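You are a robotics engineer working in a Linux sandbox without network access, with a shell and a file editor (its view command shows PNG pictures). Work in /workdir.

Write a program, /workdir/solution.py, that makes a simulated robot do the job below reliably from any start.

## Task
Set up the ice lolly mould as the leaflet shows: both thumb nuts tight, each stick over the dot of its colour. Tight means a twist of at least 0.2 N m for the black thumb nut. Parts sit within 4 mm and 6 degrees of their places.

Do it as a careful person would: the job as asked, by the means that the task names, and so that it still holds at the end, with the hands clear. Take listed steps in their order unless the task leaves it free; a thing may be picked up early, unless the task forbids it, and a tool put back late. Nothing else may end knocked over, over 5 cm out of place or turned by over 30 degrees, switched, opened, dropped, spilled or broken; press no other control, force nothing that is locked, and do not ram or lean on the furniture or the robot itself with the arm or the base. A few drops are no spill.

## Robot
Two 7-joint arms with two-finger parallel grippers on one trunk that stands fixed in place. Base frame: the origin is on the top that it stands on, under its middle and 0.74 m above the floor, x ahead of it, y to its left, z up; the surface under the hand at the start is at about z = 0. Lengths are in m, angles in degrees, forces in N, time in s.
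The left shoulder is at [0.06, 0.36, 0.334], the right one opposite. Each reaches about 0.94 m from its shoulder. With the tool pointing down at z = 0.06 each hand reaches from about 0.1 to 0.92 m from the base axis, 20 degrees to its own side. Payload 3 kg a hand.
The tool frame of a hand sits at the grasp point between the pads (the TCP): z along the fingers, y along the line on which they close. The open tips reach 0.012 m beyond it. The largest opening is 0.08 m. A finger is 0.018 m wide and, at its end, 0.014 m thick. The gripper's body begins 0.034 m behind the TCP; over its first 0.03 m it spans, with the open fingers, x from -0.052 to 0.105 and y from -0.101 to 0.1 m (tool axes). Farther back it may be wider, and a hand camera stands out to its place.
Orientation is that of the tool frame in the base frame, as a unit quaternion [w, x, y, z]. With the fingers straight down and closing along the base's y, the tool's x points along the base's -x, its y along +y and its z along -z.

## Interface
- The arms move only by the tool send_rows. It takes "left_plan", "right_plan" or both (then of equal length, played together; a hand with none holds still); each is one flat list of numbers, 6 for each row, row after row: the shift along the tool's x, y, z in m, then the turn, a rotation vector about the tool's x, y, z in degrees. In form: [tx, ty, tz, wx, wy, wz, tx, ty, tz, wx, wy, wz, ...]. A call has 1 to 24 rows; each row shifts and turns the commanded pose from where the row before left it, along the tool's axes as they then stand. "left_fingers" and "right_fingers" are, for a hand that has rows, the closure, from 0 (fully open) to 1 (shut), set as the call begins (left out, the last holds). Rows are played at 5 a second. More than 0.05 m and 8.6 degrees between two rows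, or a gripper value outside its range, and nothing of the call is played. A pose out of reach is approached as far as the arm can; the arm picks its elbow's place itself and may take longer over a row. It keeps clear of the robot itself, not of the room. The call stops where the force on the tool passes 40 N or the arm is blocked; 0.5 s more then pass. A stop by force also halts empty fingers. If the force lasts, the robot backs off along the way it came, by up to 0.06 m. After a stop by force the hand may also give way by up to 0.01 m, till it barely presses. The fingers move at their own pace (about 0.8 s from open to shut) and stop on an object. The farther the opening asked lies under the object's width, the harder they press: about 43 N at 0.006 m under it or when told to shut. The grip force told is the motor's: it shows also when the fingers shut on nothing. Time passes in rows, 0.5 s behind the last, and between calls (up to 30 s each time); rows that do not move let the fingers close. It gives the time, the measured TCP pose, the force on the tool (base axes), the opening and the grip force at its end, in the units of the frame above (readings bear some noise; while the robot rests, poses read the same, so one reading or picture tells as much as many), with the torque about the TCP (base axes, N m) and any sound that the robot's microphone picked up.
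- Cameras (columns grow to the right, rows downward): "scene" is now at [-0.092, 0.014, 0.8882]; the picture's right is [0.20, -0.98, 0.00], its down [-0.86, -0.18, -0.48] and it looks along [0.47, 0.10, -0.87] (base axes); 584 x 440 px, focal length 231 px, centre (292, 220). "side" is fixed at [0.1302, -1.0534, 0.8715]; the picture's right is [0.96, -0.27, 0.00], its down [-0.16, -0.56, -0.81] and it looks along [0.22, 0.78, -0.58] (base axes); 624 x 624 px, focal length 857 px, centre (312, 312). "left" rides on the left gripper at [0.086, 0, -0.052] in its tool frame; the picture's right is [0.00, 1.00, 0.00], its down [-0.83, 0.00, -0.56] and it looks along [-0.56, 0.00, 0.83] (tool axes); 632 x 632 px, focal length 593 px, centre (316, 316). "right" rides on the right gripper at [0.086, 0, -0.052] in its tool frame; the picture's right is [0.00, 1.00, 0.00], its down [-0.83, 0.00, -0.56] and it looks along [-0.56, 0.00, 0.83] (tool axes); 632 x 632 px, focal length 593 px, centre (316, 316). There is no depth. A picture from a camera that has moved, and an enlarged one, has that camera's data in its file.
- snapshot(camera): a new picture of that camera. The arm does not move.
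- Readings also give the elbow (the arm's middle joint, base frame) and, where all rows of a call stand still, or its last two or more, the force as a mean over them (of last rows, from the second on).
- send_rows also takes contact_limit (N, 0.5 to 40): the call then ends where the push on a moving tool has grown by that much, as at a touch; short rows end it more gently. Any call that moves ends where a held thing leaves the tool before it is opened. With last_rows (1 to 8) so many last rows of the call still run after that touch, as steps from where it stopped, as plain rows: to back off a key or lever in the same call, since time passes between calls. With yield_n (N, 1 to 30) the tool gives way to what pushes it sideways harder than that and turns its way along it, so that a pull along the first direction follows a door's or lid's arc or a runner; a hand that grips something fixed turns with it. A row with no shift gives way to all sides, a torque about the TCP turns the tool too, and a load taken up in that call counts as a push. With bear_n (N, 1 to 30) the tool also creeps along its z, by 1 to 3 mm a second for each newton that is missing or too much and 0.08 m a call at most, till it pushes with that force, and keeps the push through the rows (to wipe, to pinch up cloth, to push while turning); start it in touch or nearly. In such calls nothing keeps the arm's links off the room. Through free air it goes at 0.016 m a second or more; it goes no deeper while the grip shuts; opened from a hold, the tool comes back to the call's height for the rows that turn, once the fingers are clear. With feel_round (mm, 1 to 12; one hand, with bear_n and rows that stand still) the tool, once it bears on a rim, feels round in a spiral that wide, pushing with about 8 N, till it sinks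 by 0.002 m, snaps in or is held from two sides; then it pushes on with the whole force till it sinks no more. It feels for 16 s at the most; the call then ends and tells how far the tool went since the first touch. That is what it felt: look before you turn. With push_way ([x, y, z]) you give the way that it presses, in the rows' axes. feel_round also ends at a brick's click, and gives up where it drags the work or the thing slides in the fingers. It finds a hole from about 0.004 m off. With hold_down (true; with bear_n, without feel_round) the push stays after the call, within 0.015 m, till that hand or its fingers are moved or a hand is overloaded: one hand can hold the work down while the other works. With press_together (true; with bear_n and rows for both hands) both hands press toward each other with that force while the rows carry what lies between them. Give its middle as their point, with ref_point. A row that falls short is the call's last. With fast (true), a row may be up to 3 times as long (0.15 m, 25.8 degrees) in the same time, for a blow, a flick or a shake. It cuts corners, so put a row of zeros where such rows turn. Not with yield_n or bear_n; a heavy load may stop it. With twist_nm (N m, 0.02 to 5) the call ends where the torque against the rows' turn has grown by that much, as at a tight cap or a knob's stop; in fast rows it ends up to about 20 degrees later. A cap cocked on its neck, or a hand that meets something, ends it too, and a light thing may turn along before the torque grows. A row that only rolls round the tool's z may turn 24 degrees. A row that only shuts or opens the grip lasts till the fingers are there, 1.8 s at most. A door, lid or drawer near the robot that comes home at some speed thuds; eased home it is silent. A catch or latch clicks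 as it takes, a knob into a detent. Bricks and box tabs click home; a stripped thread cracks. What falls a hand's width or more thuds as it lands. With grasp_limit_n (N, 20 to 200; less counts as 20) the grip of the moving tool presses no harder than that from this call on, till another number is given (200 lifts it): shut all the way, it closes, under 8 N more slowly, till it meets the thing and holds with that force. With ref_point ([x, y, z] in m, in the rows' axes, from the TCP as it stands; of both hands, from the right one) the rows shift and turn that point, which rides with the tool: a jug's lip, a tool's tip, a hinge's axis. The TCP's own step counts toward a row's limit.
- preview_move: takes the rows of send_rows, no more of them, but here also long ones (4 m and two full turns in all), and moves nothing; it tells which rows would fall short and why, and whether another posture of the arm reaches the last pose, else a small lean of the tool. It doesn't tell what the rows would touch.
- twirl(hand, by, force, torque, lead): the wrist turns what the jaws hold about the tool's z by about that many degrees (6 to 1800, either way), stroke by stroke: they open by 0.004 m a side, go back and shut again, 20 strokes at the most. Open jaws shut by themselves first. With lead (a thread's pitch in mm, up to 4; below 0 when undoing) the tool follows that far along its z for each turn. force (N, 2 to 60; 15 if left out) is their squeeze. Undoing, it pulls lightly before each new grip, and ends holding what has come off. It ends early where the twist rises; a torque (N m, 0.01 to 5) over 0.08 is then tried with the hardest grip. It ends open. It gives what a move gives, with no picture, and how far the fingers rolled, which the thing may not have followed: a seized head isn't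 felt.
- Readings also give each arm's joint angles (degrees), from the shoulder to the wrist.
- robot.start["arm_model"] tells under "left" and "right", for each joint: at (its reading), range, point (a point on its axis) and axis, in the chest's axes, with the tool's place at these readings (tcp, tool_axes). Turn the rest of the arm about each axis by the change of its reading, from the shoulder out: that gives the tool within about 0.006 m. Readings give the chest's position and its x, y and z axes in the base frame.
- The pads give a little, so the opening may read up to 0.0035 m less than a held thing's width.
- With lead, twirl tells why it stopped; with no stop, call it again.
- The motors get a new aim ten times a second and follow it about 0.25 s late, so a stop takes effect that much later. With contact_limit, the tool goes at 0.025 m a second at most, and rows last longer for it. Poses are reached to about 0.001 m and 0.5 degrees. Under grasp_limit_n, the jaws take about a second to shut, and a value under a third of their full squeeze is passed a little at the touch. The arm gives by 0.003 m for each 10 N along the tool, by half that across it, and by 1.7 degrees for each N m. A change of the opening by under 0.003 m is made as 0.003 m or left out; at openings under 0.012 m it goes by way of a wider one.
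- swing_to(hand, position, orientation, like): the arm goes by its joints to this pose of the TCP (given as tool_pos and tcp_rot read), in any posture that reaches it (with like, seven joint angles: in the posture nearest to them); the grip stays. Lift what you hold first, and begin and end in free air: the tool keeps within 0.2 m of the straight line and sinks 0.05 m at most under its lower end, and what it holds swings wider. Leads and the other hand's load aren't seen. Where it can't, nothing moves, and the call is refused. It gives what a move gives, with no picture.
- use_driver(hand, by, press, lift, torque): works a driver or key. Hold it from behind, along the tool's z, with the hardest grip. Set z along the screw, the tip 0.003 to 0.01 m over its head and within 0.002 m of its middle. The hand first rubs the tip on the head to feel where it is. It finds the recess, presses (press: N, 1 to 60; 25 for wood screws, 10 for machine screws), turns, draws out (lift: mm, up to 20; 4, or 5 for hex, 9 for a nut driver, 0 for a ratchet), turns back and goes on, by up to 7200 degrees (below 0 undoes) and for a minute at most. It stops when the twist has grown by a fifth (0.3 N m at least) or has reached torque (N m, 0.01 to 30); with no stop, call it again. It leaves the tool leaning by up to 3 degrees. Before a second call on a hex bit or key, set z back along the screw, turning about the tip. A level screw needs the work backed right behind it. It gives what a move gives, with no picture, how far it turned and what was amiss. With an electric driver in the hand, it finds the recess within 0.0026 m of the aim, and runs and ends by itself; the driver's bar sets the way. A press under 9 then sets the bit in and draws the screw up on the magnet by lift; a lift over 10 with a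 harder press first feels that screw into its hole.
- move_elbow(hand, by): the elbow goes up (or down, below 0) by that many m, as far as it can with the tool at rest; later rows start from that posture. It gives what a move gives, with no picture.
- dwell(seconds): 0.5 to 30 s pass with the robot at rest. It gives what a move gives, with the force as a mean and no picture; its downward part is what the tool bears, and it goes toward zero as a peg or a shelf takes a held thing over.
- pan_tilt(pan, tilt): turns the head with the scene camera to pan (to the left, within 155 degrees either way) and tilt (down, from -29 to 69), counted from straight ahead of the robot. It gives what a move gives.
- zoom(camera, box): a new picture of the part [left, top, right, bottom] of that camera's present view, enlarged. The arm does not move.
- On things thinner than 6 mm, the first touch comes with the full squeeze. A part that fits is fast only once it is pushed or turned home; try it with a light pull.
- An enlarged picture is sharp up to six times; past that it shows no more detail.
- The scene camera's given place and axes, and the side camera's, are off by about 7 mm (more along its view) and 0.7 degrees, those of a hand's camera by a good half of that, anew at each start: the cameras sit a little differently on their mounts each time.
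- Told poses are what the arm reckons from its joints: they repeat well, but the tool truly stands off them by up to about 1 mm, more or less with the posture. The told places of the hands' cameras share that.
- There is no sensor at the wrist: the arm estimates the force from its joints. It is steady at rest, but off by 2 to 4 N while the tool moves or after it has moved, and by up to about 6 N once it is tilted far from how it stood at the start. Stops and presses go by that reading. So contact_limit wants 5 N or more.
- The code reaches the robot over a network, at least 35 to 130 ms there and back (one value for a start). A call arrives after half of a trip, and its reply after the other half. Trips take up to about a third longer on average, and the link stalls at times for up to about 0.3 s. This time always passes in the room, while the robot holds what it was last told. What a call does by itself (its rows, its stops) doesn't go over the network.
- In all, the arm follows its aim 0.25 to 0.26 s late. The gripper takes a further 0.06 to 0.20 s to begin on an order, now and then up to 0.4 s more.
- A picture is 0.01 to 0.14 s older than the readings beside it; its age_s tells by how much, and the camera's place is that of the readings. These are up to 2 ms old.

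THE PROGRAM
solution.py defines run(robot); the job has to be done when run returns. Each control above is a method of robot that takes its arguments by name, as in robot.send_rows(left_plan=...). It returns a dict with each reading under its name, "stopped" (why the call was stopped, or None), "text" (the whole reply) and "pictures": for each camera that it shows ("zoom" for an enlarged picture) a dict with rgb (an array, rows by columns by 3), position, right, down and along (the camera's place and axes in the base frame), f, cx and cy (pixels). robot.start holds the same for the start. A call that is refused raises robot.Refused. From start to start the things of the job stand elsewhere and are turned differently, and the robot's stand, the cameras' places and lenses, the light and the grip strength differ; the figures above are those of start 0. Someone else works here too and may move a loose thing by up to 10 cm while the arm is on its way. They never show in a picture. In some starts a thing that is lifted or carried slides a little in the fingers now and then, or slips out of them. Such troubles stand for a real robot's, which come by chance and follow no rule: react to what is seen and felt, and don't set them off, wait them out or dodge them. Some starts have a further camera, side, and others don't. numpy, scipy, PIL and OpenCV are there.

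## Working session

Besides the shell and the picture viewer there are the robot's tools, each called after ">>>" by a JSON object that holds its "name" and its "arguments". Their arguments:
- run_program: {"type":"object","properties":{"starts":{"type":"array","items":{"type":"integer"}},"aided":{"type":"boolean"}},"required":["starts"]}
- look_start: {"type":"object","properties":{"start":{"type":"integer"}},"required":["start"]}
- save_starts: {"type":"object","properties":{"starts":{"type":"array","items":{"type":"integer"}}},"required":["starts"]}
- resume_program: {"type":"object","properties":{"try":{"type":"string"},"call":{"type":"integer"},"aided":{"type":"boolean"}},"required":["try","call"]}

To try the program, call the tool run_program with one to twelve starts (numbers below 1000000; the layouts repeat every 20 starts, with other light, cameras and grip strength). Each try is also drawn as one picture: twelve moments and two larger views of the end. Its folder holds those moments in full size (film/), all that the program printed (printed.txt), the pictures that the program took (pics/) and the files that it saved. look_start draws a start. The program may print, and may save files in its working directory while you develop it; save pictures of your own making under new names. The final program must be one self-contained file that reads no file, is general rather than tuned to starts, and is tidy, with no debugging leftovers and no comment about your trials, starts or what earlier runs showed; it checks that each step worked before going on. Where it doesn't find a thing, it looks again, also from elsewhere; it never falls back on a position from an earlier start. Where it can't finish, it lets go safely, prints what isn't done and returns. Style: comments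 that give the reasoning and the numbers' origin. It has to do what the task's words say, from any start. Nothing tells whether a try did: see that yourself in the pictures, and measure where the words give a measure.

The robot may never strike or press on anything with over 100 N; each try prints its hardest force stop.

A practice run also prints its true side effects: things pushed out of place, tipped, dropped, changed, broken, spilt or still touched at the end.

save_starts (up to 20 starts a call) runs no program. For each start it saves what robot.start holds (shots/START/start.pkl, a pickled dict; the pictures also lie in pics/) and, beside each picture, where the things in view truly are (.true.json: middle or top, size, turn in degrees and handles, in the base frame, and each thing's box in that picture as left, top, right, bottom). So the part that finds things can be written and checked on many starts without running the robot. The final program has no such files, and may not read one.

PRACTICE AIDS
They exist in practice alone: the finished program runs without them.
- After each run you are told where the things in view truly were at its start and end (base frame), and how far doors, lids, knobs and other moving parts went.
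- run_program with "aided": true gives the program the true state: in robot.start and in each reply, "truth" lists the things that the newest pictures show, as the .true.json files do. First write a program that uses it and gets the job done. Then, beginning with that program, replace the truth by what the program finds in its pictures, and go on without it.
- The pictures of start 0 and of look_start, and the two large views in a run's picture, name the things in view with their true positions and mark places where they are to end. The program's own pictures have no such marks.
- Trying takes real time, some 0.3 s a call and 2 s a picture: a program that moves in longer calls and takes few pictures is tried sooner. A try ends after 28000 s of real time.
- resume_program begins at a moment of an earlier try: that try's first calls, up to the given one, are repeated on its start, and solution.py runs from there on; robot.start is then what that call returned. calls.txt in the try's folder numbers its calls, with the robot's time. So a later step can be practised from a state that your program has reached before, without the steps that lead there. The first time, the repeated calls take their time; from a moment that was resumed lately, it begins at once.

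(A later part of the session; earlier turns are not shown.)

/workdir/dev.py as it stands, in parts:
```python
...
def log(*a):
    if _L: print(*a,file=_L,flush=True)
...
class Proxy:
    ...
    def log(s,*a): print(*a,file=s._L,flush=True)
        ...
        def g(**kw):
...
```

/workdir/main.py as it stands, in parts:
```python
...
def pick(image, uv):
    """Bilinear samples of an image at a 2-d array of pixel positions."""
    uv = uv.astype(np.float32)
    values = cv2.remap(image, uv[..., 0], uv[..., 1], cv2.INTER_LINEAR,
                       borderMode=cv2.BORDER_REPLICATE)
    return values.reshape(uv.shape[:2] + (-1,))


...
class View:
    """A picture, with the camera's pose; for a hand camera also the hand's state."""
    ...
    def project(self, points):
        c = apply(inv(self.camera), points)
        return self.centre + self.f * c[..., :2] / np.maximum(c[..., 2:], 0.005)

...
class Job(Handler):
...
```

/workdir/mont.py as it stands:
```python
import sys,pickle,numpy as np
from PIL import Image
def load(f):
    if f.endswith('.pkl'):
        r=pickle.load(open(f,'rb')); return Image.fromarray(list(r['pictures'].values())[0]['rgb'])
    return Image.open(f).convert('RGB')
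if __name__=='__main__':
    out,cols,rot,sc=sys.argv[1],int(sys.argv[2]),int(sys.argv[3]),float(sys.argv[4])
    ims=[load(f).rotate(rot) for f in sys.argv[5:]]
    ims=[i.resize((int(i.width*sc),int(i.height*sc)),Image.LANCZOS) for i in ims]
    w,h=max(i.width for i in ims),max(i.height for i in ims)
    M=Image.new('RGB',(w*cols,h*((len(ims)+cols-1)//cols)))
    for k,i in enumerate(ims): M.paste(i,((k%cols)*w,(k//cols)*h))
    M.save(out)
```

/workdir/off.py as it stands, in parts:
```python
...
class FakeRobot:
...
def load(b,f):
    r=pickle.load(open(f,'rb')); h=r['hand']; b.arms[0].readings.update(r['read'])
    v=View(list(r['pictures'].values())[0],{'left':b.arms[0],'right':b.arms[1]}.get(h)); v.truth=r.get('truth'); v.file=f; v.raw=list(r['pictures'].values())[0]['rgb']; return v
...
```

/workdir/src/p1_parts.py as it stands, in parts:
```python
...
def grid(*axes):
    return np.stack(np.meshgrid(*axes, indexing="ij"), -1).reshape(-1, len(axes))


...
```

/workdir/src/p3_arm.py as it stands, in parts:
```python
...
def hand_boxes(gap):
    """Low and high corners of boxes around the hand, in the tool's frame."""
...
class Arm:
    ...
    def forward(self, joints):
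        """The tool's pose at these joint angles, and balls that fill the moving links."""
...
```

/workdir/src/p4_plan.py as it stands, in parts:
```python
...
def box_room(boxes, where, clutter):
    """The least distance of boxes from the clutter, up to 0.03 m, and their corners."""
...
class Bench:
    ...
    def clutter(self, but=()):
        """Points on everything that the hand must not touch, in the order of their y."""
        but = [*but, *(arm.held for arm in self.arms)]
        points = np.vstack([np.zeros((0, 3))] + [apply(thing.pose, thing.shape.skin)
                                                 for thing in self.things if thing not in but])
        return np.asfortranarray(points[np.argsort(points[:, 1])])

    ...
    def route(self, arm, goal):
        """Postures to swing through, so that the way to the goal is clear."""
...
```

>>> {"name": "run_program", "arguments": {"starts": [1,4,5,6,9,11,12,16,17,18,19,2], "aided": true}}

```text
start 1: the program ran to its end; ended at 715 s after 343 calls; force stops 0; side effects: none; picture: runs/017_start1/film.png
truly, at the start (base frame, m): lolly mould frame middle [0.281, -0.211, 0.056], turned -88.0 degrees; lolly mould cup middle [0.122, -0.101, 0.041], turned 158.0 degrees; lolly stick middle [0.34, -0.494, 0.055], turned -78.0 degrees; lolly mould cup middle [0.127, 0.231, 0.041], turned -61.0 degrees; lolly stick middle [0.407, -0.419, 0.055], turned -78.0 degrees; lolly mould cup middle [0.407, -0.252, 0.041], turned 86.0 degrees; lolly stick middle [0.352, -0.552, 0.055], turned -78.0 degrees; lolly mould cup middle [0.524, 0.299, 0.041], turned 100.0 degrees; lolly stick middle [0.419, -0.478, 0.055], turned -78.0 degrees; lolly mould cup middle [0.141, 0.056, 0.041], turned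 -129.0 degrees; lolly stick middle [0.431, -0.536, 0.055], turned -78.0 degrees; lolly mould cup middle [0.312, 0.335, 0.041], turned 28.0 degrees; lolly stick middle [0.328, -0.435, 0.055], turned -78.0 degrees; stick guide bar middle [0.345, -0.618, 0.034], turned 12.0 degrees; black thumb nut middle [0.228, -0.468, 0.028], turned -78.0 degrees; black thumb nut middle [0.244, -0.547, 0.028], turned -78.0 degrees
truly, at the end (base frame, m): lolly mould frame middle [0.275, -0.246, 0.056], turned -89.0 degrees; lolly mould cup middle [0.275, -0.192, 0.05], turned -89.0 degrees; lolly stick middle [0.34, -0.494, 0.055], turned -78.0 degrees; lolly mould cup middle [0.276, -0.3, 0.05], turned 91.0 degrees; lolly stick middle [0.407, -0.419, 0.055], turned -78.0 degrees; lolly mould cup middle [0.275, -0.228, 0.05], turned 91.0 degrees; lolly stick middle [0.352, -0.552, 0.055], turned -78.0 degrees; lolly mould cup middle [0.276, -0.264, 0.05], turned 91.0 degrees; lolly stick middle [0.419, -0.478, 0.055], turned -78.0 degrees; lolly mould cup middle [0.275, -0.157, 0.05], turned 91.0 degrees; lolly stick middle [0.431, -0.536, 0.055], turned -78.0 degrees; lolly mould cup middle [0.276, -0.336, 0.05], turned 91.0 degrees; lolly stick middle [0.328, -0.435, 0.055], turned -78.0 degrees; stick guide bar middle [0.275, -0.246, 0.095], turned 90.0 degrees; black thumb nut middle [0.277, -0.372, 0.113], turned 40.0 degrees; black thumb nut middle [0.274, -0.12, 0.107], turned 23.0 degrees
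le(f"the {self.side} arm fell short: {reply['stopped']}")
main.Trouble: the left arm fell short: stopped in row 6 (left hand): the held thing left the tool; the commanded pose is now the measured one

start 4: the program ran to its end; ended at 1028 s after 568 calls; force stops 0; side effects: none; picture: runs/017_start4/film.png
truly, at the start (base frame, m): lolly mould frame middle [0.254, -0.137, 0.056], turned -7.0 degrees; lolly mould cup middle [0.435, 0.319, 0.041], turned -103.0 degrees; lolly stick middle [0.348, -0.403, 0.055], turned -111.0 degrees; lolly mould cup middle [0.175, 0.055, 0.041], turned -91.0 degrees; lolly stick middle [0.444, -0.375, 0.055], turned -111.0 degrees; lolly mould cup middle [0.103, -0.014, 0.041], turned -86.0 degrees; lolly stick middle [0.327, -0.46, 0.055], turned -111.0 degrees; lolly mould cup middle [0.333, 0.35, 0.041], turned -166.0 degrees; lolly stick middle [0.423, -0.432, 0.055], turned -111.0 degrees; lolly mould cup middle [0.405, 0.13, 0.045], turned -90.0 degrees; lolly stick middle [0.401, -0.488, 0.055], turned -111.0 degrees; lolly mould cup middle [0.459, -0.13, 0.041], turned -97.0 degrees; lolly stick middle [0.369, -0.347, 0.055], turned -111.0 degrees; stick guide bar middle [0.286, -0.511, 0.034], turned -21.0 degrees; black thumb nut middle [0.266, -0.322, 0.028], turned -111.0 degrees; black thumb nut middle [0.238, -0.397, 0.028], turned -111.0 degrees
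truly, at the end (base frame, m): lolly mould frame middle [0.254, -0.133, 0.056], turned -9.0 degrees; lolly mould cup middle [0.237, -0.13, 0.05], turned -9.0 degrees; lolly stick middle [0.165, -0.119, 0.09], turned -9.0 degrees; lolly mould cup middle [0.343, -0.147, 0.05], turned -9.0 degrees; lolly stick middle [0.343, -0.147, 0.09], turned -9.0 degrees; lolly mould cup middle [0.166, -0.119, 0.05], turned 171.0 degrees; lolly stick middle [0.237, -0.131, 0.09], turned -9.0 degrees; lolly mould cup middle [0.202, -0.125, 0.05], turned 171.0 degrees; lolly stick middle [0.272, -0.137, 0.09], turned -9.0 degrees; lolly mould cup middle [0.272, -0.136, 0.05], turned 171.0 degrees; lolly stick middle [0.307, -0.141, 0.09], turned 171.0 degrees; lolly mould cup middle [0.307, -0.142, 0.05], turned 171.0 degrees; lolly stick middle [0.201, -0.125, 0.09], turned 171.0 degrees; stick guide bar middle [0.254, -0.133, 0.095], turned -9.0 degrees; black thumb nut middle [0.13, -0.114, 0.107], turned -110.0 degrees; black thumb nut middle [0.238, -0.397, 0.028], turned -111.0 degrees

start 5: the program ran to its end; ended at 743 s after 392 calls; force stops 0; side effects: none; picture: runs/017_start5/film.png
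truly, at the start (base frame, m): lolly mould frame middle [0.201, 0.149, 0.056], turned -172.0 degrees; lolly mould cup middle [0.263, 0.37, 0.041], turned 160.0 degrees; lolly stick middle [0.312, -0.087, 0.055], turned -89.0 degrees; lolly mould cup middle [0.307, 0.528, 0.045], turned -90.0 degrees; lolly stick middle [0.391, -0.025, 0.055], turned -89.0 degrees; lolly mould cup middle [0.466, 0.212, 0.041], turned -124.0 degrees; lolly stick middle [0.314, -0.147, 0.055], turned -89.0 degrees; lolly mould cup middle [0.154, 0.486, 0.041], turned 105.0 degrees; lolly stick middle [0.392, -0.085, 0.055], turned -89.0 degrees; lolly mould cup middle [0.356, 0.332, 0.041], turned -120.0 degrees; lolly stick middle [0.394, -0.145, 0.055], turned -89.0 degrees; lolly mould cup middle [0.321, 0.687, 0.041], turned -168.0 degrees; lolly stick middle [0.311, -0.027, 0.055], turned -89.0 degrees; stick guide bar middle [0.295, -0.21, 0.034], turned 1.0 degrees; black thumb nut middle [0.207, -0.042, 0.028], turned -89.0 degrees; black thumb nut middle [0.208, -0.122, 0.028], turned -89.0 degrees
truly, at the end (base frame, m): lolly mould frame middle [0.201, 0.149, 0.056], turned -172.0 degrees; lolly mould cup middle [0.263, 0.37, 0.041], turned 160.0 degrees; lolly stick middle [0.312, -0.087, 0.055], turned -89.0 degrees; lolly mould cup middle [0.307, 0.528, 0.045], turned -90.0 degrees; lolly stick middle [0.391, -0.025, 0.055], turned -89.0 degrees; lolly mould cup middle [0.183, 0.147, 0.05], turned -172.0 degrees; lolly stick middle [0.314, -0.147, 0.055], turned -89.0 degrees; lolly mould cup middle [0.154, 0.486, 0.041], turned 105.0 degrees; lolly stick middle [0.392, -0.085, 0.055], turned -89.0 degrees; lolly mould cup middle [0.254, 0.157, 0.05], turned 8.0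 degrees; lolly stick middle [0.394, -0.145, 0.055], turned -89.0 degrees; lolly mould cup middle [0.289, 0.161, 0.05], turned 7.0 degrees; lolly stick middle [0.311, -0.027, 0.055], turned -89.0 degrees; stick guide bar middle [0.295, -0.21, 0.034], turned 1.0 degrees; black thumb nut middle [0.207, -0.042, 0.028], turned -89.0 degrees; black thumb nut middle [0.208, -0.122, 0.028], turned -89.0 degrees

start 6: the program ran to its end; ended at 691 s after 342 calls; force stops 0; side effects: none; picture: runs/017_start6/film.png
truly, at the start (base frame, m): lolly mould frame middle [0.35, 0.23, 0.056], turned -90.0 degrees; lolly mould cup middle [0.528, 0.547, 0.041], turned -78.0 degrees; lolly stick middle [0.331, -0.063, 0.055], turned -100.0 degrees; lolly mould cup middle [0.398, 0.74, 0.041], turned -69.0 degrees; lolly stick middle [0.42, -0.017, 0.055], turned -100.0 degrees; lolly mould cup middle [0.18, 0.453, 0.041], turned 145.0 degrees; lolly stick middle [0.321, -0.122, 0.055], turned -100.0 degrees; lolly mould cup middle [0.153, 0.69, 0.041], turned -56.0 degrees; lolly stick middle [0.41, -0.076, 0.055], turned -100.0 degrees; lolly mould cup middle [0.222, 0.2, 0.041], turned 46.0 degrees; lolly stick middle [0.4, -0.135, 0.055], turned -100.0 degrees; lolly mould cup middle [0.477, 0.202, 0.041], turned -22.0 degrees; lolly stick middle [0.341, -0.004, 0.055], turned -100.0 degrees; stick guide bar middle [0.291, -0.18, 0.034], turned -10.0 degrees; black thumb nut middle [0.236, 0.002, 0.028], turned -100.0 degrees; black thumb nut middle [0.222, -0.077, 0.028], turned -100.0 degrees
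truly, at the end (base frame, m): lolly mould frame middle [0.365, 0.374, 0.066], turned -95.0 degrees; lolly mould cup middle [0.357, 0.285, 0.053], turned 85.0 degrees; lolly stick middle [0.331, -0.063, 0.055], turned -100.0 degrees; lolly mould cup middle [0.361, 0.321, 0.056], turned -95.0 degrees; lolly stick middle [0.42, -0.017, 0.055], turned -100.0 degrees; lolly mould cup middle [0.367, 0.392, 0.062], turned 85.0 degrees; lolly stick middle [0.321, -0.122, 0.055], turned -100.0 degrees; lolly mould cup middle [0.364, 0.356, 0.059], turned 85.0 degrees; lolly stick middle [0.41, -0.076, 0.055], turned -100.0 degrees; lolly mould cup middle [0.37, 0.428, 0.065], turned 85.0 degrees; lolly stick middle [0.4, -0.135, 0.055], turned -100.0 degrees; lolly mould cup middle [0.373, 0.464, 0.068], turned 85.0 degrees; lolly stick middle [0.341, -0.004, 0.055], turned -100.0 degrees; stick guide bar middle [0.365, 0.371, 0.105], turned -95.0 degrees; black thumb nut middle [0.376, 0.495, 0.134], turned -83.0 degrees; black thumb nut middle [0.353, 0.245, 0.107], turned -94.0 degrees
ise Trouble(f"the {self.side} arm fell short: {reply['stopped']}")
main.Trouble: the left arm fell short: stopped (left hand): the held thing left the tool; the commanded pose is now the measured one

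start 9: the program ran to its end; ended at 879 s after 538 calls; force stops 0; side effects: lm stick2 is still touched; picture: runs/017_start9/film.png
truly, at the start (base frame, m): lolly mould frame middle [0.268, -0.126, 0.056], turned -179.0 degrees; lolly mould cup middle [0.168, 0.021, 0.041], turned -75.0 degrees; lolly stick middle [0.346, -0.405, 0.055], turned -106.0 degrees; lolly mould cup middle [0.398, -0.001, 0.041], turned 162.0 degrees; lolly stick middle [0.44, -0.37, 0.055], turned -106.0 degrees; lolly mould cup middle [0.182, 0.206, 0.041], turned 3.0 degrees; lolly stick middle [0.329, -0.462, 0.055], turned -106.0 degrees; lolly mould cup middle [0.537, 0.409, 0.041], turned -3.0 degrees; lolly stick middle [0.423, -0.427, 0.055], turned -106.0 degrees; lolly mould cup middle [0.272, 0.02, 0.041], turned 89.0 degrees; lolly stick middle [0.406, -0.485, 0.055], turned -106.0 degrees; lolly mould cup middle [0.469, -0.05, 0.041], turned -5.0 degrees; lolly stick middle [0.363, -0.347, 0.055], turned -106.0 degrees; stick guide bar middle [0.293, -0.517, 0.034], turned -16.0 degrees; black thumb nut middle [0.259, -0.33, 0.028], turned -106.0 degrees; black thumb nut middle [0.236, -0.407, 0.028], turned -106.0 degrees
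truly, at the end (base frame, m): lolly mould frame middle [0.267, -0.122, 0.056], turned 179.0 degrees; lolly mould cup middle [0.212, -0.122, 0.05], turned -1.0 degrees; lolly stick middle [0.178, -0.12, 0.09], turned -1.0 degrees; lolly mould cup middle [0.249, -0.122, 0.05], turned -1.0 degrees; lolly stick middle [0.358, -0.123, 0.09], turned -1.0 degrees; lolly mould cup middle [0.177, -0.121, 0.05], turned -1.0 degrees; lolly stick middle [0.249, -0.124, 0.185], turned -1.0 degrees; lolly mould cup middle [0.284, -0.122, 0.05], turned 179.0 degrees; lolly stick middle [0.286, -0.123, 0.09], turned -1.0 degrees; lolly mould cup middle [0.321, -0.123, 0.05], turned 180.0 degrees; lolly stick middle [0.321, -0.123, 0.09], turned -1.0 degrees; lolly mould cup middle [0.357, -0.123, 0.05], turned 179.0 degrees; lolly stick middle [0.214, -0.122, 0.09], turned 179.0 degrees; stick guide bar middle [0.267, -0.122, 0.095], turned -1.0 degrees; black thumb nut middle [0.141, -0.12, 0.107], turned 19.0 degrees; black thumb nut middle [0.284, -0.44, 0.028], turned -124.0 degrees

start 11: the program ran to its end; ended at 221 s after 139 calls; force stops 0; side effects: lm cup0 is still touched; picture: runs/017_start11/film.png
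truly, at the start (base frame, m): lolly mould frame middle [0.262, -0.105, 0.056], turned -149.0 degrees; lolly mould cup middle [0.094, 0.103, 0.041], turned 73.0 degrees; lolly stick middle [0.345, -0.382, 0.055], turned -85.0 degrees; lolly mould cup middle [0.146, 0.222, 0.041], turned -40.0 degrees; lolly stick middle [0.419, -0.315, 0.055], turned -85.0 degrees; lolly mould cup middle [0.377, 0.065, 0.041], turned 177.0 degrees; lolly stick middle [0.35, -0.441, 0.055], turned -85.0 degrees; lolly mould cup middle [0.548, 0.319, 0.041], turned 20.0 degrees; lolly stick middle [0.425, -0.375, 0.055], turned -85.0 degrees; lolly mould cup middle [0.237, 0.44, 0.041], turned -58.0 degrees; lolly stick middle [0.43, -0.435, 0.055], turned -85.0 degrees; lolly mould cup middle [0.382, 0.423, 0.041], turned 158.0 degrees; lolly stick middle [0.34, -0.322, 0.055], turned -85.0 degrees; stick guide bar middle [0.335, -0.506, 0.034], turned 5.0 degrees; black thumb nut middle [0.236, -0.344, 0.028], turned -85.0 degrees; black thumb nut middle [0.243, -0.423, 0.028], turned -85.0 degrees
truly, at the end (base frame, m): lolly mould frame middle [0.262, -0.105, 0.056], turned -149.0 degrees; lolly mould cup middle [0.092, 0.112, 0.189], turned 71.0 degrees; lolly stick middle [0.345, -0.382, 0.055], turned -85.0 degrees; lolly mould cup middle [0.146, 0.222, 0.041], turned -40.0 degrees; lolly stick middle [0.419, -0.315, 0.055], turned -85.0 degrees; lolly mould cup middle [0.215, -0.133, 0.05], turned 31.0 degrees; lolly stick middle [0.35, -0.441, 0.055], turned -85.0 degrees; lolly mould cup middle [0.247, -0.114, 0.05], turned 31.0 degrees; lolly stick middle [0.425, -0.375, 0.055], turned -85.0 degrees; lolly mould cup middle [0.237, 0.44, 0.041], turned -58.0 degrees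; lolly stick middle [0.43, -0.435, 0.055], turned -85.0 degrees; lolly mould cup middle [0.277, -0.095, 0.05], turned 31.0 degrees; lolly stick middle [0.34, -0.322, 0.055], turned -85.0 degrees; stick guide bar middle [0.335, -0.506, 0.034], turned 5.0 degrees; black thumb nut middle [0.236, -0.344, 0.028], turned -85.0 degrees; black thumb nut middle [0.243, -0.423, 0.028], turned -85.0 degrees

start 12: the program ran to its end; ended at 754 s after 415 calls; force stops 0; side effects: none; picture: runs/017_start12/film.png
truly, at the start (base frame, m): lolly mould frame middle [0.347, 0.206, 0.056], turned -90.0 degrees; lolly mould cup middle [0.181, 0.43, 0.041], turned 171.0 degrees; lolly stick middle [0.284, -0.088, 0.055], turned -98.0 degrees; lolly mould cup middle [0.285, 0.53, 0.045], turned -90.0 degrees; lolly stick middle [0.371, -0.039, 0.055], turned -98.0 degrees; lolly mould cup middle [0.225, 0.198, 0.041], turned -171.0 degrees; lolly stick middle [0.275, -0.147, 0.055], turned -98.0 degrees; lolly mould cup middle [0.15, 0.696, 0.041], turned -93.0 degrees; lolly stick middle [0.363, -0.099, 0.055], turned -98.0 degrees; lolly mould cup middle [0.35, 0.734, 0.041], turned -82.0 degrees; lolly stick middle [0.354, -0.158, 0.055], turned -98.0 degrees; lolly mould cup middle [0.457, 0.085, 0.041], turned 139.0 degrees; lolly stick middle [0.292, -0.028, 0.055], turned -98.0 degrees; stick guide bar middle [0.247, -0.206, 0.034], turned -8.0 degrees; black thumb nut middle [0.186, -0.026, 0.028], turned -98.0 degrees; black thumb nut middle [0.175, -0.105, 0.028], turned -98.0 degrees
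truly, at the end (base frame, m): lolly mould frame middle [0.347, 0.206, 0.056], turned -90.0 degrees; lolly mould cup middle [0.181, 0.43, 0.041], turned 171.0 degrees; lolly stick middle [0.284, -0.088, 0.055], turned -98.0 degrees; lolly mould cup middle [0.285, 0.53, 0.045], turned -90.0 degrees; lolly stick middle [0.371, -0.039, 0.055], turned -98.0 degrees; lolly mould cup middle [0.347, 0.225, 0.05], turned 90.0 degrees; lolly stick middle [0.275, -0.147, 0.055], turned -98.0 degrees; lolly mould cup middle [0.347, 0.116, 0.05], turned 90.0 degrees; lolly stick middle [0.363, -0.099, 0.055], turned -98.0 degrees; lolly mould cup middle [0.346, 0.152, 0.05], turned 90.0 degrees; lolly stick middle [0.354, -0.158, 0.055], turned -98.0 degrees; lolly mould cup middle [0.347, 0.26, 0.05], turned 90.0 degrees; lolly stick middle [0.292, -0.028, 0.055], turned -98.0 degrees; stick guide bar middle [0.247, -0.206, 0.034], turned -8.0 degrees; black thumb nut middle [0.186, -0.026, 0.028], turned -98.0 degrees; black thumb nut middle [0.175, -0.105, 0.028], turned -98.0 degrees

start 16: the program ran to its end; ended at 4 s after 3 calls; force stops 1, the hardest at 126 N; side effects: none; picture: runs/017_start16/film.png
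truly, at the start (base frame, m): lolly mould frame middle [0.365, -0.234, 0.056], turned -87.0 degrees; lolly mould cup middle [0.328, 0.297, 0.041], turned 128.0 degrees; lolly stick middle [0.286, -0.542, 0.055], turned -100.0 degrees; lolly mould cup middle [0.108, -0.102, 0.041], turned -159.0 degrees; lolly stick middle [0.375, -0.497, 0.055], turned -100.0 degrees; lolly mould cup middle [0.236, -0.124, 0.041], turned -8.0 degrees; lolly stick middle [0.275, -0.601, 0.055], turned -100.0 degrees; lolly mould cup middle [0.355, 0.16, 0.045], turned -90.0 degrees; lolly stick middle [0.365, -0.556, 0.055], turned -100.0 degrees; lolly mould cup middle [0.207, -0.193, 0.041], turned -82.0 degrees; lolly stick middle [0.354, -0.615, 0.055], turned -100.0 degrees; lolly mould cup middle [0.173, -0.116, 0.041], turned -10.0 degrees; lolly stick middle [0.297, -0.483, 0.055], turned -100.0 degrees; stick guide bar middle [0.244, -0.659, 0.034], turned -10.0 degrees; black thumb nut middle [0.191, -0.477, 0.028], turned -100.0 degrees; black thumb nut middle [0.177, -0.555, 0.028], turned -100.0 degrees
truly, at the end (base frame, m): lolly mould frame middle [0.365, -0.234, 0.056], turned -87.0 degrees; lolly mould cup middle [0.328, 0.297, 0.041], turned 128.0 degrees; lolly stick middle [0.286, -0.542, 0.055], turned -100.0 degrees; lolly mould cup middle [0.108, -0.102, 0.041], turned -159.0 degrees; lolly stick middle [0.375, -0.497, 0.055], turned -100.0 degrees; lolly mould cup middle [0.236, -0.124, 0.041], turned -8.0 degrees; lolly stick middle [0.275, -0.601, 0.055], turned -100.0 degrees; lolly mould cup middle [0.355, 0.16, 0.045], turned -90.0 degrees; lolly stick middle [0.365, -0.556, 0.055], turned -100.0 degrees; lolly mould cup middle [0.207, -0.193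, 0.041], turned -82.0 degrees; lolly stick middle [0.354, -0.615, 0.055], turned -100.0 degrees; lolly mould cup middle [0.173, -0.116, 0.041], turned -10.0 degrees; lolly stick middle [0.297, -0.483, 0.055], turned -100.0 degrees; stick guide bar middle [0.244, -0.659, 0.034], turned -10.0 degrees; black thumb nut middle [0.191, -0.477, 0.028], turned -100.0 degrees; black thumb nut middle [0.177, -0.555, 0.028], turned -100.0 degrees
ped']}")
main.Trouble: the left arm fell short: stopped (left hand): the force on the tool passed its limit at 126 N (the readings are from after the stop); the commanded pose is now the measured one

start 17: the program ran to its end; ended at 731 s after 419 calls; force stops 0; side effects: none; picture: runs/017_start17/film.png
truly, at the start (base frame, m): lolly mould frame middle [0.31, 0.219, 0.056], turned 0.0 degrees; lolly mould cup middle [0.171, 0.469, 0.021], turned -179.0 degrees; lolly stick middle [0.287, -0.036, 0.055], turned -67.0 degrees; lolly mould cup middle [0.267, 0.718, 0.041], turned 66.0 degrees; lolly stick middle [0.337, 0.05, 0.055], turned -67.0 degrees; lolly mould cup middle [0.3, 0.485, 0.045], turned -90.0 degrees; lolly stick middle [0.31, -0.091, 0.055], turned -67.0 degrees; lolly mould cup middle [0.42, 0.645, 0.045], turned -90.0 degrees; lolly stick middle [0.36, -0.005, 0.055], turned -67.0 degrees; lolly mould cup middle [0.42, 0.565, 0.045], turned -90.0 degrees; lolly stick middle [0.384, -0.061, 0.055], turned -67.0 degrees; lolly mould cup middle [0.42, 0.485, 0.045], turned -90.0 degrees; lolly stick middle [0.263, 0.019, 0.055], turned -67.0 degrees; stick guide bar middle [0.316, -0.157, 0.034], turned 23.0 degrees; black thumb nut middle [0.172, -0.033, 0.028], turned -67.0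 degrees; black thumb nut middle [0.202, -0.107, 0.028], turned -67.0 degrees
truly, at the end (base frame, m): lolly mould frame middle [0.31, 0.219, 0.056], turned 0.0 degrees; lolly mould cup middle [0.171, 0.469, 0.021], turned -179.0 degrees; lolly stick middle [0.287, -0.036, 0.055], turned -67.0 degrees; lolly mould cup middle [0.292, 0.219, 0.05], turned 1.0 degrees; lolly stick middle [0.337, 0.05, 0.055], turned -67.0 degrees; lolly mould cup middle [0.3, 0.485, 0.045], turned -90.0 degrees; lolly stick middle [0.31, -0.091, 0.055], turned -67.0 degrees; lolly mould cup middle [0.365, 0.219, 0.05], turned 0.0 degrees; lolly stick middle [0.36, -0.005, 0.055], turned -67.0 degrees; lolly mould cup middle [0.328, 0.219, 0.05], turned -179.0 degrees; lolly stick middle [0.384, -0.061, 0.055], turned -67.0 degrees; lolly mould cup middle [0.4, 0.22, 0.05], turned -179.0 degrees; lolly stick middle [0.263, 0.019, 0.055], turned -67.0 degrees; stick guide bar middle [0.316, -0.157, 0.034], turned 23.0 degrees; black thumb nut middle [0.172, -0.033, 0.028], turned -67.0 degrees; black thumb nut middle [0.202, -0.107, 0.028], turned -67.0 degrees

start 18: the program ran to its end; ended at 89 s after 54 calls; force stops 0; side effects: none; picture: runs/017_start18/film.png
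truly, at the start (base frame, m): lolly mould frame middle [0.16, -0.134, 0.056], turned 3.0 degrees; lolly mould cup middle [0.411, -0.007, 0.041], turned -44.0 degrees; lolly stick middle [0.355, -0.364, 0.055], turned -89.0 degrees; lolly mould cup middle [0.204, 0.024, 0.041], turned 3.0 degrees; lolly stick middle [0.434, -0.302, 0.055], turned -89.0 degrees; lolly mould cup middle [0.113, 0.238, 0.041], turned 6.0 degrees; lolly stick middle [0.356, -0.424, 0.055], turned -89.0 degrees; lolly mould cup middle [0.426, 0.407, 0.041], turned -178.0 degrees; lolly stick middle [0.435, -0.362, 0.055], turned -89.0 degrees; lolly mould cup middle [0.328, -0.029, 0.041], turned -77.0 degrees; lolly stick middle [0.436, -0.422, 0.055], turned -89.0 degrees; lolly mould cup middle [0.43, -0.146, 0.041], turned 112.0 degrees; lolly stick middle [0.354, -0.304, 0.055], turned -89.0 degrees; stick guide bar middle [0.337, -0.487, 0.034], turned 1.0 degrees; black thumb nut middle [0.249, -0.319, 0.028], turned -89.0 degrees; black thumb nut middle [0.25, -0.399, 0.028], turned -89.0 degrees
truly, at the end (base frame, m): lolly mould frame middle [0.16, -0.134, 0.056], turned 3.0 degrees; lolly mould cup middle [0.411, -0.007, 0.041], turned -44.0 degrees; lolly stick middle [0.355, -0.364, 0.055], turned -89.0 degrees; lolly mould cup middle [0.204, 0.024, 0.041], turned 3.0 degrees; lolly stick middle [0.434, -0.302, 0.055], turned -89.0 degrees; lolly mould cup middle [0.113, 0.238, 0.041], turned 6.0 degrees; lolly stick middle [0.356, -0.424, 0.055], turned -89.0 degrees; lolly mould cup middle [0.426, 0.407, 0.041], turned -178.0 degrees; lolly stick middle [0.435, -0.362, 0.055], turned -89.0 degrees; lolly mould cup middle [0.328, -0.029, 0.041], turned -77.0 degrees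; lolly stick middle [0.436, -0.422, 0.055], turned -89.0 degrees; lolly mould cup middle [0.43, -0.146, 0.041], turned 112.0 degrees; lolly stick middle [0.354, -0.304, 0.055], turned -89.0 degrees; stick guide bar middle [0.337, -0.487, 0.034], turned 1.0 degrees; black thumb nut middle [0.249, -0.319, 0.028], turned -89.0 degrees; black thumb nut middle [0.25, -0.399, 0.028], turned -89.0 degrees
^^^^^^^^^^^^^^^^^^^^^^^^^^^^^^^^^
  File "/workdir/main.py", line 1049, in read_dots
    raise Trouble("the dots on the frame could not be read")
main.Trouble: the dots on the frame could not be read

start 19: the program ran to its end; ended at 231 s after 123 calls; force stops 0; side effects: lm cup1 is still touched; picture: runs/017_start19/film.png
truly, at the start (base frame, m): lolly mould frame middle [0.272, 0.221, 0.056], turned -143.0 degrees; lolly mould cup middle [0.494, 0.693, 0.041], turned -138.0 degrees; lolly stick middle [0.307, -0.073, 0.055], turned -66.0 degrees; lolly mould cup middle [0.235, 0.716, 0.041], turned 173.0 degrees; lolly stick middle [0.355, 0.015, 0.055], turned -66.0 degrees; lolly mould cup middle [0.172, 0.465, 0.041], turned -126.0 degrees; lolly stick middle [0.331, -0.128, 0.055], turned -66.0 degrees; lolly mould cup middle [0.412, 0.705, 0.041], turned 6.0 degrees; lolly stick middle [0.379, -0.04, 0.055], turned -66.0 degrees; lolly mould cup middle [0.405, 0.53, 0.045], turned -90.0 degrees; lolly stick middle [0.404, -0.094, 0.055], turned -66.0 degrees; lolly mould cup middle [0.472, 0.289, 0.041], turned 92.0 degrees; lolly stick middle [0.282, -0.018, 0.055], turned -66.0 degrees; stick guide bar middle [0.339, -0.193, 0.034], turned 24.0 degrees; black thumb nut middle [0.192, -0.073, 0.028], turned -66.0 degrees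; black thumb nut middle [0.225, -0.146, 0.028], turned -66.0 degrees
truly, at the end (base frame, m): lolly mould frame middle [0.272, 0.221, 0.056], turned -143.0 degrees; lolly mould cup middle [0.343, 0.275, 0.05], turned -142.0 degrees; lolly stick middle [0.307, -0.073, 0.055], turned -66.0 degrees; lolly mould cup middle [0.314, 0.254, 0.11], turned 37.0 degrees; lolly stick middle [0.355, 0.015, 0.055], turned -66.0 degrees; lolly mould cup middle [0.172, 0.465, 0.041], turned -126.0 degrees; lolly stick middle [0.331, -0.128, 0.055], turned -66.0 degrees; lolly mould cup middle [0.412, 0.705, 0.041], turned 6.0 degrees; lolly stick middle [0.379, -0.04, 0.055], turned -66.0 degrees; lolly mould cup middle [0.405, 0.53, 0.045], turned -90.0 degrees; lolly stick middle [0.404, -0.094, 0.055], turned -66.0 degrees; lolly mould cup middle [0.228, 0.189, 0.05], turned 37.0 degrees; lolly stick middle [0.282, -0.018, 0.055], turned -66.0 degrees; stick guide bar middle [0.339, -0.193, 0.034], turned 24.0 degrees; black thumb nut middle [0.192, -0.073, 0.028], turned -66.0 degrees; black thumb nut middle [0.225, -0.146, 0.028], turned -66.0 degrees

start 2: the program ran to its end; ended at 750 s after 416 calls; force stops 0; side effects: none; picture: runs/017_start2/film.png
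truly, at the start (base frame, m): lolly mould frame middle [0.315, 0.151, 0.056], turned 5.0 degrees; lolly mould cup middle [0.475, 0.329, 0.041], turned 24.0 degrees; lolly stick middle [0.325, -0.098, 0.055], turned -105.0 degrees; lolly mould cup middle [0.285, 0.53, 0.045], turned -90.0 degrees; lolly stick middle [0.418, -0.06, 0.055], turned -105.0 degrees; lolly mould cup middle [0.286, 0.317, 0.041], turned -90.0 degrees; lolly stick middle [0.31, -0.156, 0.055], turned -105.0 degrees; lolly mould cup middle [0.339, 0.727, 0.041], turned -13.0 degrees; lolly stick middle [0.402, -0.118, 0.055], turned -105.0 degrees; lolly mould cup middle [0.485, 0.726, 0.041], turned 163.0 degrees; lolly stick middle [0.387, -0.176, 0.055], turned -105.0 degrees; lolly mould cup middle [0.513, 0.503, 0.041], turned 158.0 degrees; lolly stick middle [0.341, -0.04, 0.055], turned -105.0 degrees; stick guide bar middle [0.274, -0.211, 0.034], turned -15.0 degrees; black thumb nut middle [0.236, -0.025, 0.028], turned -105.0 degrees; black thumb nut middle [0.215, -0.102, 0.028], turned -105.0 degrees
truly, at the end (base frame, m): lolly mould frame middle [0.315, 0.151, 0.056], turned 5.0 degrees; lolly mould cup middle [0.332, 0.153, 0.05], turned 5.0 degrees; lolly stick middle [0.325, -0.098, 0.055], turned -105.0 degrees; lolly mould cup middle [0.285, 0.53, 0.045], turned -90.0 degrees; lolly stick middle [0.418, -0.06, 0.055], turned -105.0 degrees; lolly mould cup middle [0.286, 0.317, 0.041], turned -90.0 degrees; lolly stick middle [0.31, -0.156, 0.055], turned -105.0 degrees; lolly mould cup middle [0.405, 0.159, 0.05], turned -175.0 degrees; lolly stick middle [0.402, -0.118, 0.055], turned -105.0 degrees; lolly mould cup middle [0.369, 0.155, 0.05], turned 5.0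 degrees; lolly stick middle [0.387, -0.176, 0.055], turned -105.0 degrees; lolly mould cup middle [0.297, 0.149, 0.05], turned 5.0 degrees; lolly stick middle [0.341, -0.04, 0.055], turned -105.0 degrees; stick guide bar middle [0.274, -0.211, 0.034], turned -15.0 degrees; black thumb nut middle [0.236, -0.025, 0.028], turned -105.0 degrees; black thumb nut middle [0.215, -0.102, 0.028], turned -105.0 degrees
```

```bash
cd /workdir; cat > tr <<'E'
#!/bin/bash
# troubles of a batch, with the plan before each
for d in runs/$1_*; do echo "== $d"; grep -E '^(PLAN|DETOUR|TIGHTEN|TROUBLE|FALLEN|NOT CONF|PUSH)|^  #' $d/log.txt | awk '/^  #/{n=$1;next} /^(PLAN|DETOUR|TIGHTEN|PUSH)/{p=$0; sub(/ \(.*/,"",p);next} {print n, "[" p "]", $0; p=""}' | sed 's/TROUBLE //; s/; the commanded.*//' | uniq -f1 -c | cut -c7-${W:-190}; done
E
chmod +x tr; ./tr 017
```

```text
== runs/017_start1
1 #310 [TIGHTEN left 36.3 [-152.  -73. -102.   75.  -70.   83.  -92.]] the left arm has no clear way
1 #342 [TIGHTEN left 35.3 [ 28.  74.  78.  76. -71.  83. -77.]] NOT CONFIRMED
1 #342 [] the thumb nut did not get tight
== runs/017_start11
1 #138 [PLAN cup right 3.2 0.0] swing_to was refused: it found no way there; nothing moved
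== runs/017_start12
0 #160 [PLAN cup left 2.2 1.4] the cup is not where it was
== runs/017_start16
== runs/017_start17
1 #155 [PLAN cup left 2.6 2.6] the cup is not where it was
1 #176 [] FALLEN {'name': 'lolly mould cup', 'centre': [0.171, 0.469, 0.021], 'size': [0.029, 0.051, 0.082], 'yaw': -179.0, 'tilt': 75, 'foot_top_z': [-0.007, 0.048]}
8 #190 [PLAN cup left 2.6 2.6] the cup is not where it was
1 #397 [PLAN cup right 0.7 1.3] the cup is not where it was
== runs/017_start18
== runs/017_start19
1 #123 [PLAN cup left 0.0 4.0] the left arm fell short: None
== runs/017_start2
1 #62 [PLAN cup left 0.0 0.0] the cup slipped out of the fingers
9 #187 [PLAN cup left 2.2 1.8] the cup is not where it was
== runs/017_start4
1 #305 [PLAN thumb nut right 7.4 1.7] the right arm fell short: None
2 #334 [PLAN thumb nut right 8.0 1.7] the right arm fell short: None
1 #386 [] no hand gets at the thumb nut
== runs/017_start5
1 #137 [PLAN cup left 2.1 2.8] the cup is not where it was
9 #163 [PLAN cup left 2.3 2.8] the cup is not where it was
== runs/017_start6
1 #328 [PLAN thumb nut right 0.1 1.9] NOT CONFIRMED
1 #340 [TIGHTEN left 12.7 [ 53. -56. -66. 170. -60.  61.  72.]] the frame is not where it was
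== runs/017_start9
1 #279 [PLAN thumb nut left 2.1 0.7] NOT CONFIRMED
1 #301 [PLAN thumb nut right 5.5 2.0] the thumb nut is not where it was
1 #324 [] no hand gets at the thumb nut
1 #538 [PLAN green stick right 1.5 1.4] the green stick does not go in
```

```bash
cd /workdir && cat > ln <<'E'
#!/bin/bash
# ln RUN from to : log lines between call numbers
awk -v a=$2 -v b=$3 '/^  #/{n=substr($1,2)+0} n>=a&&n<=b' runs/$1/log.txt | grep -v -e snapshot -e '^  File' -e '^    ' | sed 's/: the force on the tool changed by as much.*//; s/; the commanded.*//; s/send_rows/rows/; s/grasp_limit_n/lim/; s/, / /g; s/ ([0-9]*)//' | cut -c3-${W:-230}
E
chmod +x ln; ./ln 017_start16 0 4; python3 -c "
import pickle; s=pickle.load(open('runs/017_start16/start.pkl','rb')); print(s['left_tool_pos'],s['left_joint angles'])"; echo; ./ln 017_start1 334 343; echo; ./ln 017_start6 322 341
```

```text
#1 1.2 rows l  p[0.4798 -0.0837 0.3605] F[-2.1 -0.7 0.5] g0.08/0.0 q[6 13 44 102 -10 69 53]
#2 2.0 rows r  p[0.4203 -0.5548 0.3604] F[-0.1 0.2 -0.1] g0.08/0.0 q[-29 -26 0 140 0 65 -28]
#3 3.7 swing_to l  p[0.6069 0.213 0.3717] F[-1.3 0.4 0.1] g0.08/0.1 q[-12 4 29 108 -6 71 21] !! stopped (left hand): the force on the tool passed its limit at 126 N (the readings are from after the stop)
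aceback (most recent call last):
in.Trouble: the left arm fell short: stopped (left hand): the force on the tool passed its limit at 126 N (the readings are from after the stop)

[0.5502, -0.0842, 0.2794] [9.1, 27.4, 39.3, 95.4, -19.0, 63.9, 53.7]

#334 667.5 swing_to l  p[0.2827 -0.3349 0.1809] F[0.1 0.1 -1.0] g0.042/0.0 q[29 71 75 76 -67 81 -78]
#335 668.3 rows l  p[0.2826 -0.3348 0.1808] F[-0.2 0.0 -1.1] g0.042/0.0 q[29 71 75 76 -67 81 -78]
se frame (279.2 -209.1 0.0 y92.7 t0.0) (278.8 -208.3 0.1 y92.6 t0.0) 0.98
#337 669.4 rows l  p[0.2838 -0.3345 0.141] F[1.2 -0.1 -0.3] g0.042/0.1 q[28 75 74 76 -71 79 -77]
#338 670.9 rows l {'contact_limit': 8} p[0.2843 -0.3344 0.1231] F[1.2 -1.0 -0.7] g0.042/0.1 q[29 76 73 76 -72 77 -77]
#339 710.7 twirl l {'by': 1800 'torque': 0.32 'lead': 1.25} p[0.2846 -0.3341 0.121] F[2.0 -1.5 -0.4] g0.0258/19.6 q[33 66 60 77 -58 69 -196] !! fingers rolled: 256.0 strokes: 6 stopped: the arm has no room for the strokes
#340 712.6 rows l  p[0.2852 -0.3328 0.1599] F[0.0 3.6 -13.6] g0.0246/22.4 q[29 69 70 77 -65 77 -194]
#341 713.4 rows l  p[0.2852 -0.3328 0.16] F[0.1 3.7 -13.5] g0.0246/22.4 q[29 69 70 77 -64 77 -194]
se frame (278.8 -208.3 0.0 y92.6 t0.0) (279.2 -208.2 -0.3 y92.9 t0.0) 0.46
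nfirm thumb nut (-1.7 1.2 -0.0 y0.1 t0.2) 2.1 0.16
T CONFIRMED
OUBLE the thumb nut did not get tight
#343 715.1 rows l  p[0.2845 -0.3339 0.206] F[0.4 -0.6 1.1] g0.0/19.5 q[30 66 72 75 -62 80 -195] !! left hand out of reach approached as far as the arm can: row 5 (row 5: the arm would meet the other arm; short by 0.01 m and 0.0 
aceback (most recent call last):
in.Trouble: the thumb nut did not get tight

ring handling of the above exception another exception occurred:

aceback (most recent call last):
in.Trouble: the left arm fell short: stopped in row 6 (left hand): the held thing left the tool


#322 645.6 rows r {'contact_limit': 6} p[0.3503 0.3553 0.1211] F[-1.0 -2.0 2.0] g0.026/30.7 q[44 65 44 61 -42 69 24] !! stopped in row 5 (right hand)
try False 4.0
#323 660.6 rows r {'bear_n': 8 'feel_round': 4} p[0.3446 0.3522 0.1208] F[-0.7 -0.7 1.1] g0.026/30.4 q[44 63 42 63 -40 67 25] !! the right tool went since the first touch: [-0.0058 -0.0031 -0.0001] stopped in row 2 (right hand):
lt True 4.3
wered (-6.8 0.1 -0.3 y0.3 t0.3)
#324 661.6 rows r {'lim': 200 'fingers': 0.562} p[0.3446 0.3522 0.1208] F[0.6 -0.1 1.5] g0.035/0.1 q[44 63 42 63 -40 67 25]
#325 662.9 rows r  p[0.3443 0.3526 0.1505] F[-0.4 -0.3 0.0] g0.035/0.1 q[44 61 43 63 -39 70 24]
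#326 663.7 rows r  p[0.3505 0.3557 0.1655] F[2.1 -0.1 -0.3] g0.035/0.0 q[44 61 43 60 -39 72 23]
#327 664.5 rows r  p[0.3504 0.3556 0.1652] F[2.2 0.0 -0.2] g0.035/0.0 q[44 61 42 60 -39 72 23]
nfirm thumb nut (-7.7 -0.2 0.7 y1.3 t0.1) 8.0 0.55
T CONFIRMED
GHTEN left 12.7 [ 53. -56. -66. 170. -60.  61.  72.]
#329 668.7 rows l {'lim': 200 'fingers': 0.475} p[0.2848 0.7493 0.4318] F[-0.1 0.9 1.2] g0.0418/0.0 q[-59 -20 -1 125 0 75 0]
#330 672.2 swing_to r  p[0.5074 -0.3096 0.5188] F[0.7 0.1 1.0] g0.035/0.0 q[-5 -19 19 112 -20 89 12]
#331 674.5 swing_to r  p[0.284 -0.7503 0.4325] F[0.1 0.7 0.5] g0.035/0.0 q[-61 -20 1 125 1 75 0]
#332 678.5 swing_to l  p[0.3505 0.3544 0.1804] F[1.0 0.3 1.6] g0.0418/0.1 q[55 -58 -67 169 -62 63 73]
#333 679.2 rows l  p[0.3505 0.3547 0.1805] F[1.0 0.3 1.7] g0.0418/0.0 q[55 -58 -67 169 -62 63 73]
se frame (349.7 229.2 0.0 y89.6 t0.0) (349.3 229.9 -0.6 y91.8 t0.1) 0.82
#335 680.8 rows l  p[0.3447 0.3556 0.1403] F[0.5 0.0 2.1] g0.0418/0.0 q[49 -38 -66 172 -57 42 70]
#336 682.3 rows l {'contact_limit': 8} p[0.3452 0.3561 0.122] F[-0.8 1.2 1.4] g0.0418/0.1 q[50 -29 -66 172 -55 33 68]
#337 685.3 twirl l {'by': 1800 'torque': 0.32 'lead': 1.25} p[0.346 0.3545 0.1224] F[0.1 0.5 1.3] g0.0257/17.9 q[50 -29 -66 172 -55 33 68] !! fingers rolled: 0.0 strokes: 0 stopped: the wrist has no room to roll
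#338 686.9 rows l  p[0.3442 0.3534 0.1659] F[0.4 -3.5 -13.2] g0.025/28.9 q[44 -42 -56 172 -50 47 67]
#339 687.6 rows l  p[0.3442 0.3536 0.167] F[0.4 -3.0 -12.6] g0.025/29.0 q[44 -42 -56 172 -50 47 66]
se frame (349.3 229.9 0.0 y91.8 t0.0) (355.2 229.9 0.2 y91.4 t0.0) 0.39
OUBLE the frame is not where it was
#341 689.7 rows l  p[0.3457 0.3539 0.2374] F[0.3 -0.6 -11.7] g0.0257/30.8 q[42 -55 -46 169 -41 64 64]
```

```bash
cd /workdir && ls runs/017_start16/film; python3 -c "
import cv2; i=cv2.imread('runs/017_start16/film.png'); print(i.shape); h=i.shape[0]; cv2.imwrite('v/a.png',cv2.resize(i[h//2:],None,fx=.8,fy=.8))"
```

```text
00_0s.png
01_0s.png
02_0s.png
03_0s.png
04_0s.png
05_0s.png
06_4s.png
07_4s.png
08_4s.png
09_4s.png
10_4s.png
11_4s.png
(1000, 1280, 3)
```

View /workdir/v/a.png

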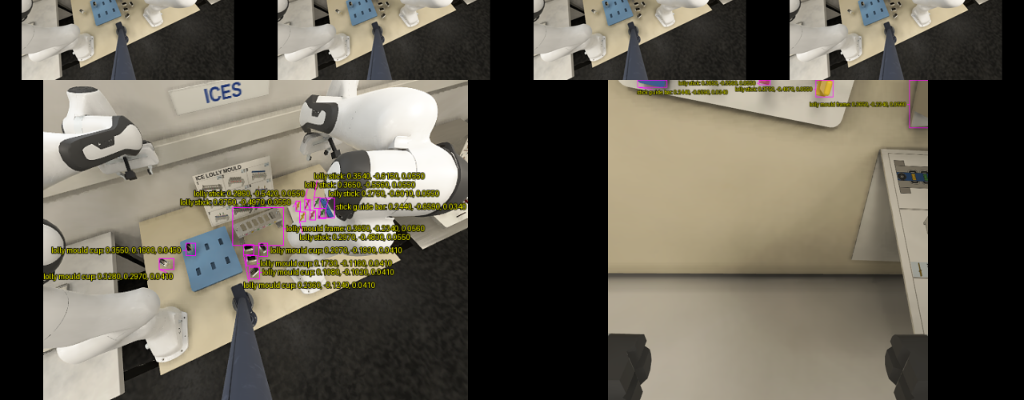

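```bash
cd /workdir && export OMP_NUM_THREADS=1 && sed -i 's/| cut -c3-/| sed "s\/^  \/\/" | cut -c1-/' ln && cat > t6.py <<'E'
from off import *
b=Job(FakeRobot('runs/017_start16')); a=b.arms[0]
a.readings['left_joint angles']=[6,13,44,102,-10,69,53]
R=b.route(a,a.rest); print(R)
def mx(q):
    T,L=a.forward(q); c=box_room(hand_boxes(.08),T,b.clutter())[1]; return T[:3,3],c[c[:,0].argmax()],(L[:,0]+L[:,3]).max().round(3)
for t in np.linspace(.2,.7,6): q=a.joints+t*(R[0]-a.joints); print(q.round(),*mx(q))
# back edge of the table in the start pictures
ims=[]
for s in range(20):
    st=pickle.load(open(f'shots/{s}/start.pkl','rb')); out=[]
    for c in ('left','right'):
        v=View(st['pictures'][c]); y0=v.told[1,3]
        for dy in (-.1,.1):
            xs=np.arange(.6,.85,.001); P=grid(xs,[y0+dy],[0]); uv=v.project(P); g=pick(v.rgb,uv[None])[0]; k=g[:,0]-g[:,2]
            out.append('%.2f:%.3f'%(y0+dy,xs[np.argmax(k[:-4]-k[4:])+2]))
    print(s,*out,np.round(st['left_tool_pos'],2),np.round(st['right_tool_pos'],2))
E
python3 t6.py; python3 mont.py v/a.png 2 0 1 shots/16/pics/000_scene.png shots/7/pics/000_scene.png
```

```text
[array([-27. ,  -3.5,  22. , 113.5,  -5. ,  72. ,   0. ]), array([-60, -20,   0, 125,   0,  75,   0])]
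[ -1.  10.  40. 104.  -9.  70.  42.] [0.542 0.012 0.36 ] [ 0.594 -0.015  0.402] 0.59
[ -4.   8.  37. 105.  -8.  70.  37.] [0.565 0.061 0.362] [0.617 0.034 0.403] 0.614
[ -7.   6.  35. 107.  -8.  70.  32.] [0.584 0.112 0.365] [0.636 0.085 0.405] 0.633
[-10.   5.  33. 108.  -8.  70.  26.] [0.597 0.163 0.368] [0.65  0.129 0.49 ] 0.648
[-14.   3.  31. 109.  -7.  71.  21.] [0.606 0.216 0.372] [0.66  0.181 0.493] 0.659
[-17.   1.  29. 110.  -6.  71.  16.] [0.609 0.268 0.376] [0.665 0.233 0.496] 0.664
0 0.15:0.722 0.35:0.846 -0.40:0.735 -0.20:0.735 [0.55 0.25 0.31] [ 0.59 -0.3   0.35]
1 -0.18:0.667 0.02:0.670 -0.54:0.745 -0.34:0.745 [ 0.54 -0.08  0.29] [ 0.33 -0.44  0.35]
2 0.34:0.693 0.54:0.744 -0.09:0.737 0.11:0.602 [0.39 0.44 0.39] [0.63 0.01 0.3 ]
3 0.17:0.698 0.37:0.738 -0.31:0.738 -0.11:0.630 [0.57 0.27 0.36] [ 0.56 -0.21  0.3 ]
4 -0.16:0.738 0.04:0.833 -0.61:0.737 -0.41:0.737 [ 0.56 -0.06  0.3 ] [ 0.47 -0.51  0.32]
5 0.33:0.699 0.53:0.730 -0.13:0.738 0.07:0.792 [0.44 0.43 0.35] [ 0.48 -0.03  0.33]
6 0.42:0.741 0.62:0.742 0.01:0.809 0.21:0.690 [0.45 0.52 0.32] [0.56 0.11 0.36]
7 -0.01:0.735 0.19:0.611 -0.48:0.743 -0.28:0.743 [0.65 0.09 0.29] [ 0.47 -0.38  0.29]
8 0.33:0.641 0.53:0.741 -0.07:0.738 0.13:0.652 [0.37 0.43 0.3 ] [0.62 0.03 0.34]
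9 -0.13:0.659 0.07:0.653 -0.62:0.743 -0.42:0.742 [ 0.54 -0.03  0.3 ] [ 0.46 -0.52  0.39]
10 0.31:0.744 0.51:0.745 -0.22:0.740 -0.02:0.740 [0.55 0.42 0.3 ] [ 0.53 -0.12  0.3 ]
11 -0.09:0.659 0.11:0.822 -0.54:0.746 -0.34:0.746 [0.53 0.01 0.31] [ 0.47 -0.44  0.29]
12 0.43:0.734 0.63:0.732 -0.07:0.743 0.13:0.618 [0.43 0.53 0.37] [0.48 0.03 0.33]
13 0.09:0.619 0.29:0.736 -0.47:0.743 -0.27:0.741 [0.63 0.19 0.31] [ 0.56 -0.38  0.35]
14 -0.04:0.728 0.16:0.832 -0.48:0.738 -0.28:0.738 [0.56 0.06 0.29] [ 0.49 -0.38  0.35]
15 -0.17:0.625 0.03:0.827 -0.64:0.743 -0.44:0.742 [ 0.56 -0.07  0.33] [ 0.41 -0.54  0.37]
16 -0.18:0.652 0.02:0.615 -0.66:0.688 -0.46:0.688 [ 0.55 -0.08  0.28] [ 0.42 -0.55  0.35]
17 0.41:0.742 0.61:0.742 -0.00:0.630 0.20:0.625 [0.43 0.51 0.34] [0.55 0.1  0.31]
18 -0.13:0.847 0.07:0.623 -0.46:0.742 -0.26:0.620 [ 0.57 -0.03  0.34] [ 0.57 -0.36  0.34]
19 0.37:0.822 0.57:0.739 -0.05:0.738 0.15:0.688 [0.37 0.47 0.35] [0.54 0.06 0.28]
```

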